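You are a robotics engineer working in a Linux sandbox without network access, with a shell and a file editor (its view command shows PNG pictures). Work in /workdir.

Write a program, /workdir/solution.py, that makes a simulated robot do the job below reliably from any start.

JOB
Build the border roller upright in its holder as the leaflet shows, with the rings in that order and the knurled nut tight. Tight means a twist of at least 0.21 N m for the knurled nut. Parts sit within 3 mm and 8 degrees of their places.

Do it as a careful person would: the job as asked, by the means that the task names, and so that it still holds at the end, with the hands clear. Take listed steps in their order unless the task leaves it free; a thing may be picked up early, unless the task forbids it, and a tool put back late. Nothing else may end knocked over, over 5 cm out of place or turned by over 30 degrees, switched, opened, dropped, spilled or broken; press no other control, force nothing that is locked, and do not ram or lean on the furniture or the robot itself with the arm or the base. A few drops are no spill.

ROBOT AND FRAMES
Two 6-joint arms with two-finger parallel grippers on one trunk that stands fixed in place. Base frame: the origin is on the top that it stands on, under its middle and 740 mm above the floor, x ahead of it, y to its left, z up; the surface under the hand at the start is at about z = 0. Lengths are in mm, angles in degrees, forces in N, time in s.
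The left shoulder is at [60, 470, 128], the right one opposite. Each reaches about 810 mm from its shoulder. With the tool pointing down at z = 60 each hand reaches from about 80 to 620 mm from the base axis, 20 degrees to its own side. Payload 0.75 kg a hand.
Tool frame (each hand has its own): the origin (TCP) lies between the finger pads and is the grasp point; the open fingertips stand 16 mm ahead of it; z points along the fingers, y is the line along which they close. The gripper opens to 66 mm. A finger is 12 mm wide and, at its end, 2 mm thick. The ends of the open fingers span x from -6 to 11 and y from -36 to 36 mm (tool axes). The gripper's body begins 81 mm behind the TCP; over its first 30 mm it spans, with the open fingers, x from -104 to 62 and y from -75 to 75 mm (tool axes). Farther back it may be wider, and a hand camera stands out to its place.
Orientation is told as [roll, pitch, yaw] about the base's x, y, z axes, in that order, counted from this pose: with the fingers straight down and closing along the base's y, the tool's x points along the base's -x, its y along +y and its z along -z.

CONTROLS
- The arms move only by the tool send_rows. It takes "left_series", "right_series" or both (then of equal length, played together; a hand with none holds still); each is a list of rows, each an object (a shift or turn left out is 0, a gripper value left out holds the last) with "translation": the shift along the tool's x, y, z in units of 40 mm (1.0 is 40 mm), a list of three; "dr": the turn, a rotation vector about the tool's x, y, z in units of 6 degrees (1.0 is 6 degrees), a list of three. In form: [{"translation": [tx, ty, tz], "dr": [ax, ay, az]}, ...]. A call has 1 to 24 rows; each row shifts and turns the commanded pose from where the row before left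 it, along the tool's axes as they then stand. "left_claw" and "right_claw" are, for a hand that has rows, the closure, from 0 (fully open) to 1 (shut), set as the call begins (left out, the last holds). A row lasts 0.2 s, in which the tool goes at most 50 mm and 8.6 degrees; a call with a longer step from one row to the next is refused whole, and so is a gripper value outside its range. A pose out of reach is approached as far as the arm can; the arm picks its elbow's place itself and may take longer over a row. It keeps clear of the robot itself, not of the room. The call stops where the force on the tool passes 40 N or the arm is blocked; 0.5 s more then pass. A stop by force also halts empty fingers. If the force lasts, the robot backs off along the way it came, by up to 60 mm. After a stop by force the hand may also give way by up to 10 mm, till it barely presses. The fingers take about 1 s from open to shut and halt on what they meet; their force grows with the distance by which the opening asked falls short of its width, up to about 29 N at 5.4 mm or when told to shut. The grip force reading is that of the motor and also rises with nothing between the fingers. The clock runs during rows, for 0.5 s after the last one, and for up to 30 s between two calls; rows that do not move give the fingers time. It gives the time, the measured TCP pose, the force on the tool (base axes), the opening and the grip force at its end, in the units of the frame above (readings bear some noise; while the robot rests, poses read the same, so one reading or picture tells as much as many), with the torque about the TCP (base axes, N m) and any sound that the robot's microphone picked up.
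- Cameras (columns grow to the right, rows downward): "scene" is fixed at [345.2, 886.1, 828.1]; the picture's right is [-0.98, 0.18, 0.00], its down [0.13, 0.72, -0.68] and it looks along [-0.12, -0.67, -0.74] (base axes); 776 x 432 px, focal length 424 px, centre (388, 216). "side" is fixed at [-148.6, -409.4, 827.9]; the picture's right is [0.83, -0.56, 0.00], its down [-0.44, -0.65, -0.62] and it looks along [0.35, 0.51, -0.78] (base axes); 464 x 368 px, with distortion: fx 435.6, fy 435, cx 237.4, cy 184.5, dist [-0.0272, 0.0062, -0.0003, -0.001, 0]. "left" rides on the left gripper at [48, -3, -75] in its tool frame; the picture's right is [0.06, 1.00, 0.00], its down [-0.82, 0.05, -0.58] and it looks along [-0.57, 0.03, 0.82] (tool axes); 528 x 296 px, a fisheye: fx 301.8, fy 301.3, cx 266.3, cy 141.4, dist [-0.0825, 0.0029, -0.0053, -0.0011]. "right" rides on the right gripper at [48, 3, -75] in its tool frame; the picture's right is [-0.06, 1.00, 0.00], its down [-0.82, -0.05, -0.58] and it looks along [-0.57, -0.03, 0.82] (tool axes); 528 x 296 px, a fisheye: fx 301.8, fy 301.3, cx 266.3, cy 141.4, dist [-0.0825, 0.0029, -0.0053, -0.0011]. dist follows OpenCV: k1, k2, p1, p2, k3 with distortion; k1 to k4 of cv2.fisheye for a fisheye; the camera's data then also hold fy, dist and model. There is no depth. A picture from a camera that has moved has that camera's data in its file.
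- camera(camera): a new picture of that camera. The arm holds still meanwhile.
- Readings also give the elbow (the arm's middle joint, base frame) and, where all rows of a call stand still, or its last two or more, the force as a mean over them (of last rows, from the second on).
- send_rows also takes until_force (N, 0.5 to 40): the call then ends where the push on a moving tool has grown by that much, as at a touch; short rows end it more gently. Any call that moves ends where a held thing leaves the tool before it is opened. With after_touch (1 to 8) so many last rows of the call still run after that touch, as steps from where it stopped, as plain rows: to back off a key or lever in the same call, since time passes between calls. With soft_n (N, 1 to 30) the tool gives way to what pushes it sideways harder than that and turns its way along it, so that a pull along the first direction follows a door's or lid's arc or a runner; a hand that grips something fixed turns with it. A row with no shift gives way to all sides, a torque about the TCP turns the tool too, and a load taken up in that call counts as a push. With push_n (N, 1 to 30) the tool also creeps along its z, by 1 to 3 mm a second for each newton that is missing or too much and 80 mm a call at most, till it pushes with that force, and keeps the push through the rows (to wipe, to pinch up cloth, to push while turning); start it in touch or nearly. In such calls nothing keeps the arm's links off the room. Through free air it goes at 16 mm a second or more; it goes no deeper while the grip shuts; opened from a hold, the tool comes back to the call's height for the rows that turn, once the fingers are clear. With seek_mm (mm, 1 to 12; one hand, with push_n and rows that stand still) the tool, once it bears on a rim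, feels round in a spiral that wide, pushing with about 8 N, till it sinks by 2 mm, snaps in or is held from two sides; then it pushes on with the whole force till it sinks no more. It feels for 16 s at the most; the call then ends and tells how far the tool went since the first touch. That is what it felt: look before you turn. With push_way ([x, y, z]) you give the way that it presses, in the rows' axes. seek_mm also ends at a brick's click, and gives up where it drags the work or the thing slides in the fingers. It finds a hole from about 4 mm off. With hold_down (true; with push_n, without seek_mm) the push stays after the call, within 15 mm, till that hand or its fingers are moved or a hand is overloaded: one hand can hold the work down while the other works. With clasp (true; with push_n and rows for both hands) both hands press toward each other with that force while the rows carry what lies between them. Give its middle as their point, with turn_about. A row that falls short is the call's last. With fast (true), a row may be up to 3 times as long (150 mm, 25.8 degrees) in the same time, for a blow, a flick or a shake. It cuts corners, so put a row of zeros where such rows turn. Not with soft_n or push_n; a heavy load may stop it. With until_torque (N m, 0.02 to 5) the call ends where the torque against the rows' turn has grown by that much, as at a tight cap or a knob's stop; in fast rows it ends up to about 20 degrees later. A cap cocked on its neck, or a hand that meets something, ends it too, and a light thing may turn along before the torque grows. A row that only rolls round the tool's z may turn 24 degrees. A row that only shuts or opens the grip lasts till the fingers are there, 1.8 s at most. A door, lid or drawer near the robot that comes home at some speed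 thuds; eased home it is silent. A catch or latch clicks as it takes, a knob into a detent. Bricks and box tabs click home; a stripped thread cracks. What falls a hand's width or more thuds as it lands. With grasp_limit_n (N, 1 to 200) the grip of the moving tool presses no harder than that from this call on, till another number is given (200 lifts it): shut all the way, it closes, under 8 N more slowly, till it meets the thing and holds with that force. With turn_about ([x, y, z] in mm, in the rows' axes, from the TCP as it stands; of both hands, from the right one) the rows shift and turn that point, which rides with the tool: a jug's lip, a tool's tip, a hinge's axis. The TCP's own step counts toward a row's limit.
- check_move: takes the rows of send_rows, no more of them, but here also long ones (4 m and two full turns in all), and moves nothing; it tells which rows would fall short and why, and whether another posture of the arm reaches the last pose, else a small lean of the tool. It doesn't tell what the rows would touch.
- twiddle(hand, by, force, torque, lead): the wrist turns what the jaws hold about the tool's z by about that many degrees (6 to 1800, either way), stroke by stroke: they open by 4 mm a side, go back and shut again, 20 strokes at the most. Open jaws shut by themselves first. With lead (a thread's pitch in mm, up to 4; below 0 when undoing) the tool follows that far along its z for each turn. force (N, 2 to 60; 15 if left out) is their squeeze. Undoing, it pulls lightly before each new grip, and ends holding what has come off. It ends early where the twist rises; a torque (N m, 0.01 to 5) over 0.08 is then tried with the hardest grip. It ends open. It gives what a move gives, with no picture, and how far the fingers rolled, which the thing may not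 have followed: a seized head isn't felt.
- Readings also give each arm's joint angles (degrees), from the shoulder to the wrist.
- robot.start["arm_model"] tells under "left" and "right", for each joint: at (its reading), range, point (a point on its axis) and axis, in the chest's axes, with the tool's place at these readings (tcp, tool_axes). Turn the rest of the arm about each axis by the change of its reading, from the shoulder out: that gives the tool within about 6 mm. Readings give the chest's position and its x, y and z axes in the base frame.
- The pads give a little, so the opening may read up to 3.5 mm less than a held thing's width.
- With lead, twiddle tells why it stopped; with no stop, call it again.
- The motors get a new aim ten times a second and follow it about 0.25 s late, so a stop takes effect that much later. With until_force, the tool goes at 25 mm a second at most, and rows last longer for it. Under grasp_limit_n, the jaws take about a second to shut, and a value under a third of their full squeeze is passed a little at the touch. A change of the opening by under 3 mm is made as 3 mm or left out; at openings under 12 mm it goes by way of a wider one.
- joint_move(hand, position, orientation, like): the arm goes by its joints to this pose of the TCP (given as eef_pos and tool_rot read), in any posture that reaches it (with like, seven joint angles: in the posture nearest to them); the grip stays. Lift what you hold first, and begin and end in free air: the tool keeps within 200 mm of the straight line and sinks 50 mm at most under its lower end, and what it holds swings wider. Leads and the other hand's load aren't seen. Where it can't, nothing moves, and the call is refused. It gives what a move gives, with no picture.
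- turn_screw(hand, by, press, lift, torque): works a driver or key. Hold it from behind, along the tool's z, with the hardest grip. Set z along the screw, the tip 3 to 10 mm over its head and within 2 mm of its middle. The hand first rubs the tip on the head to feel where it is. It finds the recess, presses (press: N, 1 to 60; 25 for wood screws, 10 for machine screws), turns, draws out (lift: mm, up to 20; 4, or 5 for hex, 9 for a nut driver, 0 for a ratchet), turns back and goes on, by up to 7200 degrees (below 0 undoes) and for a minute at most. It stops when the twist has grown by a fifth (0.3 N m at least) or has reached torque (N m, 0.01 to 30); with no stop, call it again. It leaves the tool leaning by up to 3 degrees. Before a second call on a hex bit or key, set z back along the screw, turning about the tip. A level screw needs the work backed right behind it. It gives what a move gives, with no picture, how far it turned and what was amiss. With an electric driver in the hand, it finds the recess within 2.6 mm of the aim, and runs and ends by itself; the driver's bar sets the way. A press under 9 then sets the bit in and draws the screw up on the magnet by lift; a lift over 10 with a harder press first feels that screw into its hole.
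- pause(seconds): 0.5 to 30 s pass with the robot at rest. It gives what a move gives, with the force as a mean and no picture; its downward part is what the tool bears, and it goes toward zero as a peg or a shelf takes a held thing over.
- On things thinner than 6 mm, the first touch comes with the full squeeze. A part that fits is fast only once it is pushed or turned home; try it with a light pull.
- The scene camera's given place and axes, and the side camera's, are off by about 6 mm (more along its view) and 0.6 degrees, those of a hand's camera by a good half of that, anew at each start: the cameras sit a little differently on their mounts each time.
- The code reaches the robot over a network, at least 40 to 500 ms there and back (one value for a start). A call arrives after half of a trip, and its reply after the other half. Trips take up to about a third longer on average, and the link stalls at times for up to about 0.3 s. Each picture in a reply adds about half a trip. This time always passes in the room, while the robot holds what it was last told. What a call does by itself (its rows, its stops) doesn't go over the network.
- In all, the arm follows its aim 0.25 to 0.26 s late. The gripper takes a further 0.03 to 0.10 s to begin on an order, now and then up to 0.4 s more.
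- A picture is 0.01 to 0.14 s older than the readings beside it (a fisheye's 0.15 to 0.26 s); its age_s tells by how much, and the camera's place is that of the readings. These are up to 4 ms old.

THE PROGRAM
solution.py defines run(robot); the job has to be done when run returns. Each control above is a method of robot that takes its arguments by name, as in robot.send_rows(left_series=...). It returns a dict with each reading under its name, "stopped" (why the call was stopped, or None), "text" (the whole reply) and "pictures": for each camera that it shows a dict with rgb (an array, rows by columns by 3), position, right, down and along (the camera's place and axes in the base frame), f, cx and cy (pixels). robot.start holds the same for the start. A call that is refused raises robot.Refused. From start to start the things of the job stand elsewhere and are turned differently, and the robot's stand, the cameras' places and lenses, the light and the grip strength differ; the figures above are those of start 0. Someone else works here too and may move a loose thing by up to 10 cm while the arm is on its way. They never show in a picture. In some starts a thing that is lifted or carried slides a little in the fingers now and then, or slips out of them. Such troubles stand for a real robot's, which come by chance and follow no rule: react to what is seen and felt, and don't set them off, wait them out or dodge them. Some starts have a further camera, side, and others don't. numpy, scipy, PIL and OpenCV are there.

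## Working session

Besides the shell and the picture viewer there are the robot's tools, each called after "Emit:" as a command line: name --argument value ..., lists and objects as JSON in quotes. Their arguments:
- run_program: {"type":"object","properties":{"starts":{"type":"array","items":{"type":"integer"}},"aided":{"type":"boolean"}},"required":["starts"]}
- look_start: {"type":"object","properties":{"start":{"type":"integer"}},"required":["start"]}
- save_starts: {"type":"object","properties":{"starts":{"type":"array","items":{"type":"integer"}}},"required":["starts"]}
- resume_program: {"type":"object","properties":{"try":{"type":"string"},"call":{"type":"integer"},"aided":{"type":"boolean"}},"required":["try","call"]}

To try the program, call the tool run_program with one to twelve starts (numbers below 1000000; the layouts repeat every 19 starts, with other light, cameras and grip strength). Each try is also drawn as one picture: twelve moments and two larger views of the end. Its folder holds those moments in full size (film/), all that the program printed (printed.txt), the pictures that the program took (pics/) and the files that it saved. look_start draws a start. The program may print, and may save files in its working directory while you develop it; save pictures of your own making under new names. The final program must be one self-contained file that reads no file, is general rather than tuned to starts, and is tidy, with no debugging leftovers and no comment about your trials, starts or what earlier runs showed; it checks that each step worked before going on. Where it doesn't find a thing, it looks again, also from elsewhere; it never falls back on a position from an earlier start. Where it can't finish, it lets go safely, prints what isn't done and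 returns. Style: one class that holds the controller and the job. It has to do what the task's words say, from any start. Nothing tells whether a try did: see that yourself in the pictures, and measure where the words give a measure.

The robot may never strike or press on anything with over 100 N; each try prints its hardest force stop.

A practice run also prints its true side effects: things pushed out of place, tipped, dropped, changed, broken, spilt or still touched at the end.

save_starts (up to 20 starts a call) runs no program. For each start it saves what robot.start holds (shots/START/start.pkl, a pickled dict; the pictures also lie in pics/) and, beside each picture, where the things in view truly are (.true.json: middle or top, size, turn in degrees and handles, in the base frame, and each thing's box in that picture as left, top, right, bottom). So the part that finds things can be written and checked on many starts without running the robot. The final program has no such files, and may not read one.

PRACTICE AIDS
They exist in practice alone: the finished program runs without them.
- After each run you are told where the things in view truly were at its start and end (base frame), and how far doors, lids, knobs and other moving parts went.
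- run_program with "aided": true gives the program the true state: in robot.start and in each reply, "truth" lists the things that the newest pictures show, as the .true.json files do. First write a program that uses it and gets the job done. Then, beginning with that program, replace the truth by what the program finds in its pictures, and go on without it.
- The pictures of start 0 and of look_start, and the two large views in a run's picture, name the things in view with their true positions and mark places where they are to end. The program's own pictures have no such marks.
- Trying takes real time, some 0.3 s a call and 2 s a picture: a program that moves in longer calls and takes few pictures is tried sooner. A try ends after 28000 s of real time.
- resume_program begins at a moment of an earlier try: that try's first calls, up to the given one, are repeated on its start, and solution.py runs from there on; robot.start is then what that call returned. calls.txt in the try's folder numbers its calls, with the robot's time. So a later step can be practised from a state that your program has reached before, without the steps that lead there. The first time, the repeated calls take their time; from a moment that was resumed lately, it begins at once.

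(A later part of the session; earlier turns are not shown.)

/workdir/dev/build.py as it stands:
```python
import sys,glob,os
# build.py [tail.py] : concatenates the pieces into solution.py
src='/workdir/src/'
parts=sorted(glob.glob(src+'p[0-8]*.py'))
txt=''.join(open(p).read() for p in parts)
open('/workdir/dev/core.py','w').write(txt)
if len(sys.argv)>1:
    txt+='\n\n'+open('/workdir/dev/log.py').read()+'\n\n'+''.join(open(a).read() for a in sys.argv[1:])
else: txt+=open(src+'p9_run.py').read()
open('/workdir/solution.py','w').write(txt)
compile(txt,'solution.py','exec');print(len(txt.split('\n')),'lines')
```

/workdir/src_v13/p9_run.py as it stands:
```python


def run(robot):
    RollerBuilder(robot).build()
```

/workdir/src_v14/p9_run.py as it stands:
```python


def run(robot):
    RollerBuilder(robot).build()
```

View /tmp/inc.png

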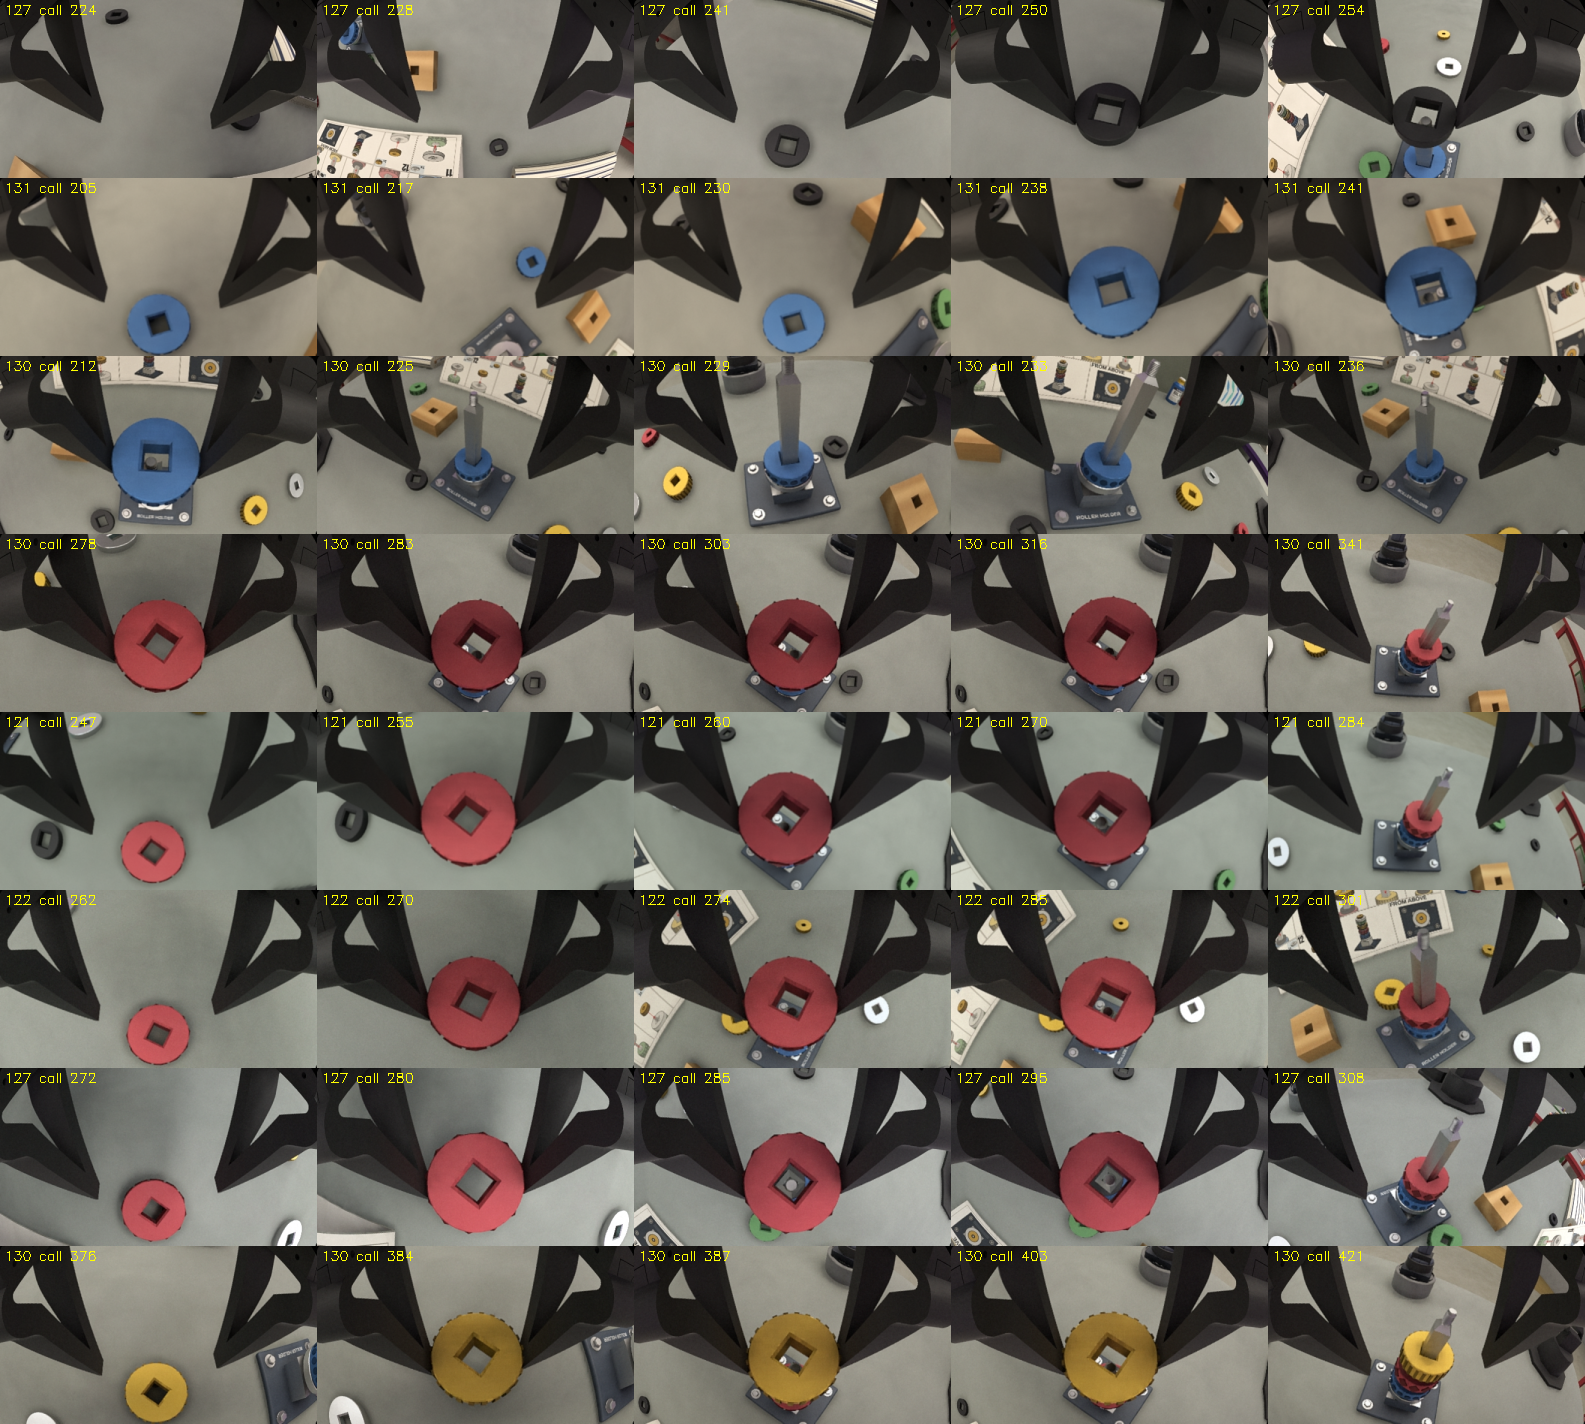

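View /workdir/runs/077_start123/film.png

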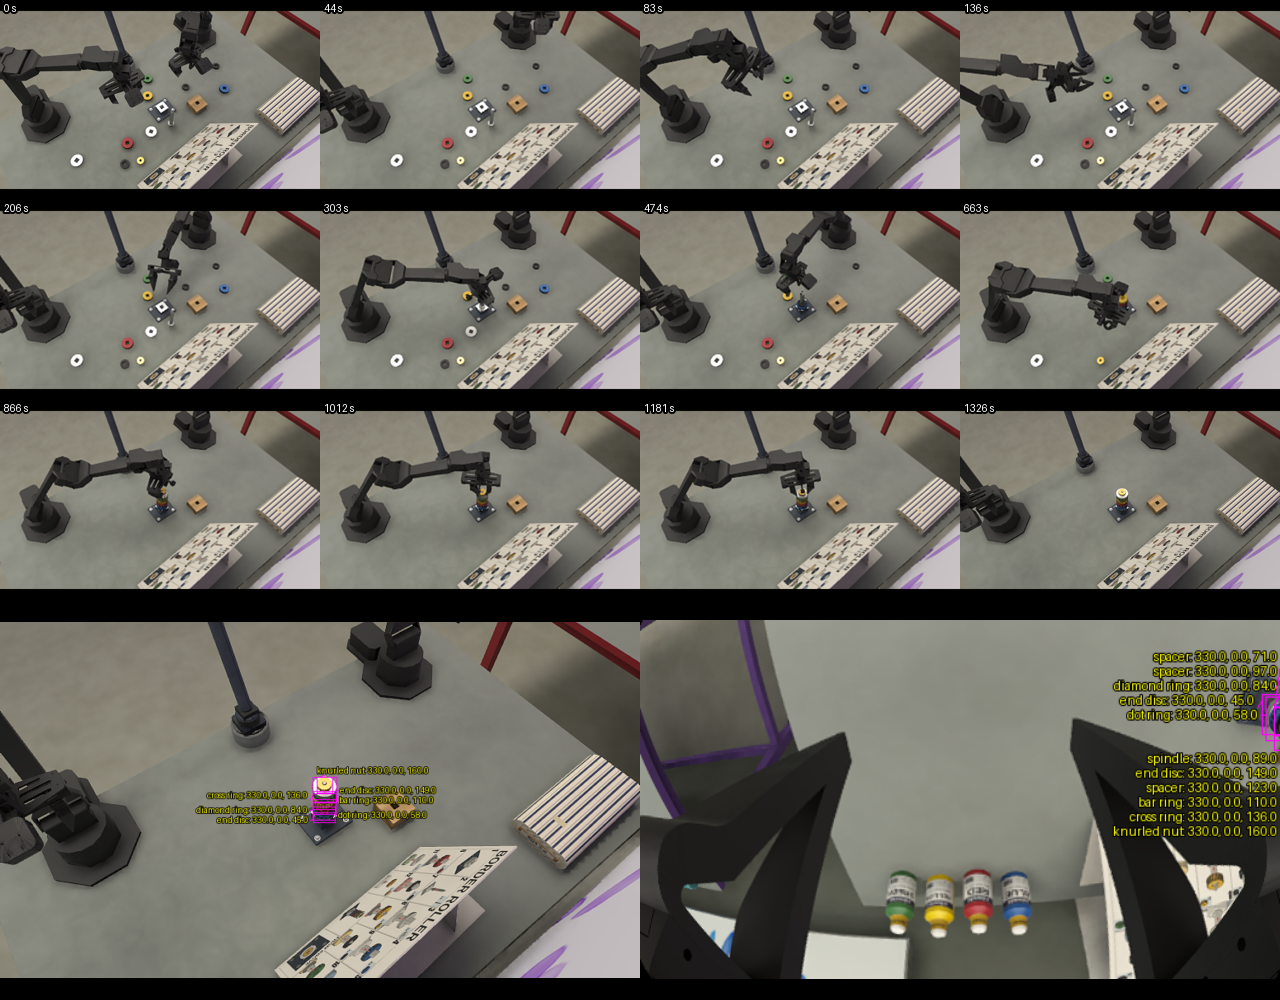

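```bash
cd /workdir; cat dev/t23.py; tail -22 runs/077_start123/calls.txt; echo; head -5 runs/066_start111/printed.txt; head -3 runs/066_start111/calls.txt; tail -12 runs/065_start111/calls.txt; grep -n "resum\|repeat" runs/066_start111/calls.txt | head -3; wc -l runs/066_start111/calls.txt; sed -n 204,218p runs/077_start131/calls.txt
```

```text
def run(robot):
    # resumed near the last grip on the nut: relative moves only, no calibration needed
    now=robot.start if 'left_eef_pos' in robot.start else robot.pause(seconds=0.5)
    D=pickle.load(open('/workdir/runs/055_start95/data.pkl','rb'))
    class R:
        start=D['start'];Refused=robot.Refused
        def __getattr__(s,k): return getattr(robot,k)
    b=Dev(R());b.take_readings(now);arm=min(b.arms,key=lambda a:now[a.name+'_eef_pos'][2]);arm.aim=arm.read
    b.L.camera(camera=arm.name)
    def nut():
        T={t['name']:t for t in b.L.truth}
        return T['knurled nut']['yaw'],T['knurled nut']['centre'][2],T.get('spindle',{}).get('yaw')
    print(arm.name,'opening',arm.opening,now[arm.name+'_eef_pos'],'grip',now[arm.name+'_gripper_force'],'nut',nut())
    y0=nut()[0];z0=now[arm.name+'_eef_pos'][2]
    for w,p in ((-130,14),(-70,18),(-10,16),(-110,12),(-40,20)):
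        b.set_opening(arm,66);b.roll(arm,w-arm.side*arm.aim[5]);b.set_opening(arm,ON_DISC);b.shift(arm,-p*UP[None])
        b.set_opening(arm,0,grasp_limit_n=200);out=[];width=arm.opening
        for i in range(12):
            if b.roll(arm,5): break
            t=b.twist(arm,3);out.append('%d:%d'%(-wrap(nut()[0]-y0),100*t))
            if t>0.55 or arm.opening<width-0.75: break
        print(w,p,'open %.1f z %.1f Fz %.0f'%(width,b.now[arm.name+'_eef_pos'][2]-z0,b.now[arm.name+'_ft_force'][2]),' '.join(out),nut())
        b.set_opening(arm,ON_DISC);b.shift(arm,p*UP[None])
    b.set_opening(arm,66)
890 1298.1 s send_rows
891 1299.2 s send_rows
892 1300.2 s send_rows
893 1301.3 s send_rows
894 1302.3 s send_rows
895 1303.4 s send_rows
896 1304.5 s send_rows
897 1305.5 s send_rows
898 1306.8 s send_rows
899 1307.8 s send_rows
900 1308.9 s send_rows
901 1310.0 s send_rows
902 1311.0 s send_rows
903 1311.9 s send_rows
904 1313.2 s send_rows
905 1314.9 s send_rows
906 1315.8 s send_rows
907 1317.7 s send_rows
908 1318.5 s send_rows
909 1318.7 s camera
910 1324.4 s send_rows
911 1325.9 s send_rows

left opening 65.7 [279.6, 48.5, 175.1] grip 0.1 nut (43.0, 160.0, 87.0)
-130 14 open 30.9 z -4.3 Fz 4 0:28 0:19 0:32 0:49 0:39 0:28 0:38 -1:18 (44.0, 159.0, 87.0)
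-70 18 open 30.9 z -4.7 Fz 11 0:41 0:34 0:18 0:34 0:41 -1:25 (44.0, 159.0, 87.0)
-10 16 open 30.6 z -4.5 Fz 3 0:24 0:43 0:39 0:30 -1:23 0:45 0:71 (43.0, 159.0, 86.0)
-110 12 open 31.2 z -2.9 Fz 7 0:27 -1:18 -1:15 -1:33 -1:33 -1:18 -1:10 -1:37 -1:43 -2:20 -3:25 (46.0, 160.0, 89.0)
1 0.8 s joint_move
2 1.6 s joint_move
3 5.2 s send_rows
882 1261.2 s send_rows
883 1262.2 s send_rows
884 1263.2 s send_rows
885 1264.2 s send_rows
886 1264.9 s send_rows
887 1266.1 s send_rows
888 1267.5 s send_rows
889 1268.3 s send_rows
890 1270.3 s send_rows
891 1271.2 s send_rows
892 1271.3 s camera
893 1275.3 s send_rows
1032 runs/066_start111/calls.txt
204 391.1 s send_rows
205 391.3 s camera
206 392.2 s send_rows
207 394.1 s send_rows
208 396.1 s send_rows
209 400.8 s send_rows
210 402.0 s send_rows
211 402.9 s send_rows
212 404.5 s send_rows
213 406.8 s send_rows
214 407.6 s send_rows
215 409.6 s send_rows
216 410.5 s send_rows
217 410.6 s camera
218 413.5 s send_rows
```

```bash
cd /workdir/dev; python3 build.py t23.py
```

```text
1916 lines
```

Emit:
resume_program --try "077_start123" --call 904 --aided true

```text
start 123: the program ran to its end; ended at 1479 s after 148 calls; force stops 0; side effects: none; picture: runs/078_start123/film.png
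truly, at the start (base frame, mm): spindle middle [419.0, -14.0, 79.0], turned -120.0 degrees; end disc middle [315.0, -434.0, 5.0], turned 23.0 degrees; dot ring middle [421.0, 325.0, 8.0], turned -134.0 degrees; spacer middle [446.0, -278.0, 5.0], turned 94.0 degrees; diamond ring middle [377.0, -221.0, 8.0], turned -110.0 degrees; spacer middle [288.0, 396.0, 5.0], turned -31.0 degrees; bar ring middle [228.0, -13.0, 8.0], turned 72.0 degrees; spacer middle [296.0, 176.0, 5.0], turned -133.0 degrees; cross ring middle [142.0, 47.0, 8.0], turned 35.0 degrees; end disc middle [392.0, -106.0, 5.0], turned 37.0 degrees; knurled nut middle [474.0, -217.0, 6.0], turned -17.0 degrees; spindle block middle [410.0, 150.0, 16.0], turned -90.0 degrees; leaflet middle [629.0, -66.0, 133.0], turned -86.0 degrees
truly, at the end (base frame, mm): spindle middle [330.0, 0.0, 89.0], turned -90.0 degrees; end disc middle [330.0, 0.0, 149.0], turned 180.0 degrees; dot ring middle [330.0, 0.0, 58.0], turned -89.0 degrees; spacer middle [330.0, 0.0, 123.0], turned -90.0 degrees; diamond ring middle [330.0, 1.0, 84.0], turned -90.0 degrees; spacer middle [330.0, 1.0, 97.0], turned 1.0 degrees; bar ring middle [330.0, 0.0, 110.0], turned 90.0 degrees; spacer middle [330.0, 0.0, 71.0], turned -89.0 degrees; cross ring middle [330.0, 0.0, 136.0], turned -92.0 degrees; end disc middle [330.0, 1.0, 45.0], turned -89.0 degrees; knurled nut middle [330.0, 0.0, 160.0], turned -88.0 degrees; spindle block middle [410.0, 150.0, 16.0], turned -90.0 degrees; leaflet middle [629.0, -66.0, 133.0], turned -86.0 degrees
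right opening 66.1 [327.5, -6.3, 176.1] grip 0.0 nut (-95.0, 160.0, -93.0)
-130 14 open 31.0 z -5.6 Fz -2 1:31 1:38 1:26 0:10 0:19 0:29 0:22 0:17 -1:21 -1:31 -2:20 -2:24 (-93.0, 160.0, -90.0)
-70 18 open 31.1 z -7.6 Fz 1 -1:17 0:31 0:34 0:28 1:22 1:28 1:13 (-96.0, 159.0, -93.0)
-10 16 open 30.2 z -7.6 Fz 2 2:37 2:42 2:46 1:26 1:27 2:32 2:45 1:39 (-96.0, 159.0, -93.0)
-110 12 open 31.0 z -3.7 Fz 1 0:22 0:28 -1:22 -2:17 -2:19 -2:28 -2:13 -2:19 (-93.0, 160.0, -90.0)
-40 20 open 18.7 z 5.6 Fz 18 0:7 -5:4 (-90.0, 160.0, -92.0)
```

```bash
cd /workdir; cp final_v4.py solution.py; cat runs/078*/printed.txt
```

```text
right opening 66.1 [327.5, -6.3, 176.1] grip 0.0 nut (-95.0, 160.0, -93.0)
-130 14 open 31.0 z -5.6 Fz -2 1:31 1:38 1:26 0:10 0:19 0:29 0:22 0:17 -1:21 -1:31 -2:20 -2:24 (-93.0, 160.0, -90.0)
-70 18 open 31.1 z -7.6 Fz 1 -1:17 0:31 0:34 0:28 1:22 1:28 1:13 (-96.0, 159.0, -93.0)
-10 16 open 30.2 z -7.6 Fz 2 2:37 2:42 2:46 1:26 1:27 2:32 2:45 1:39 (-96.0, 159.0, -93.0)
-110 12 open 31.0 z -3.7 Fz 1 0:22 0:28 -1:22 -2:17 -2:19 -2:28 -2:13 -2:19 (-93.0, 160.0, -90.0)
-40 20 open 18.7 z 5.6 Fz 18 0:7 -5:4 (-90.0, 160.0, -92.0)
```

```bash
cd /workdir; cmp solution.py final_v4.py && cmp solution.py runs/077_start131/solution.py && echo "solution.py is the file tried in the last batch"; python3 -c "import ast;t=ast.parse(open('solution.py').read());print([n.name for n in t.body if isinstance(n,ast.ClassDef)])"; grep -n "open(\|pickle\|truth\|print(" solution.py; awk 'length>120' solution.py | wc -l
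```

```text
solution.py is the file tried in the last batch
['RollerBuilder']
1781:            print(f"Stopped: {trouble}. Not done: {', '.join(steps)}.")
0
```

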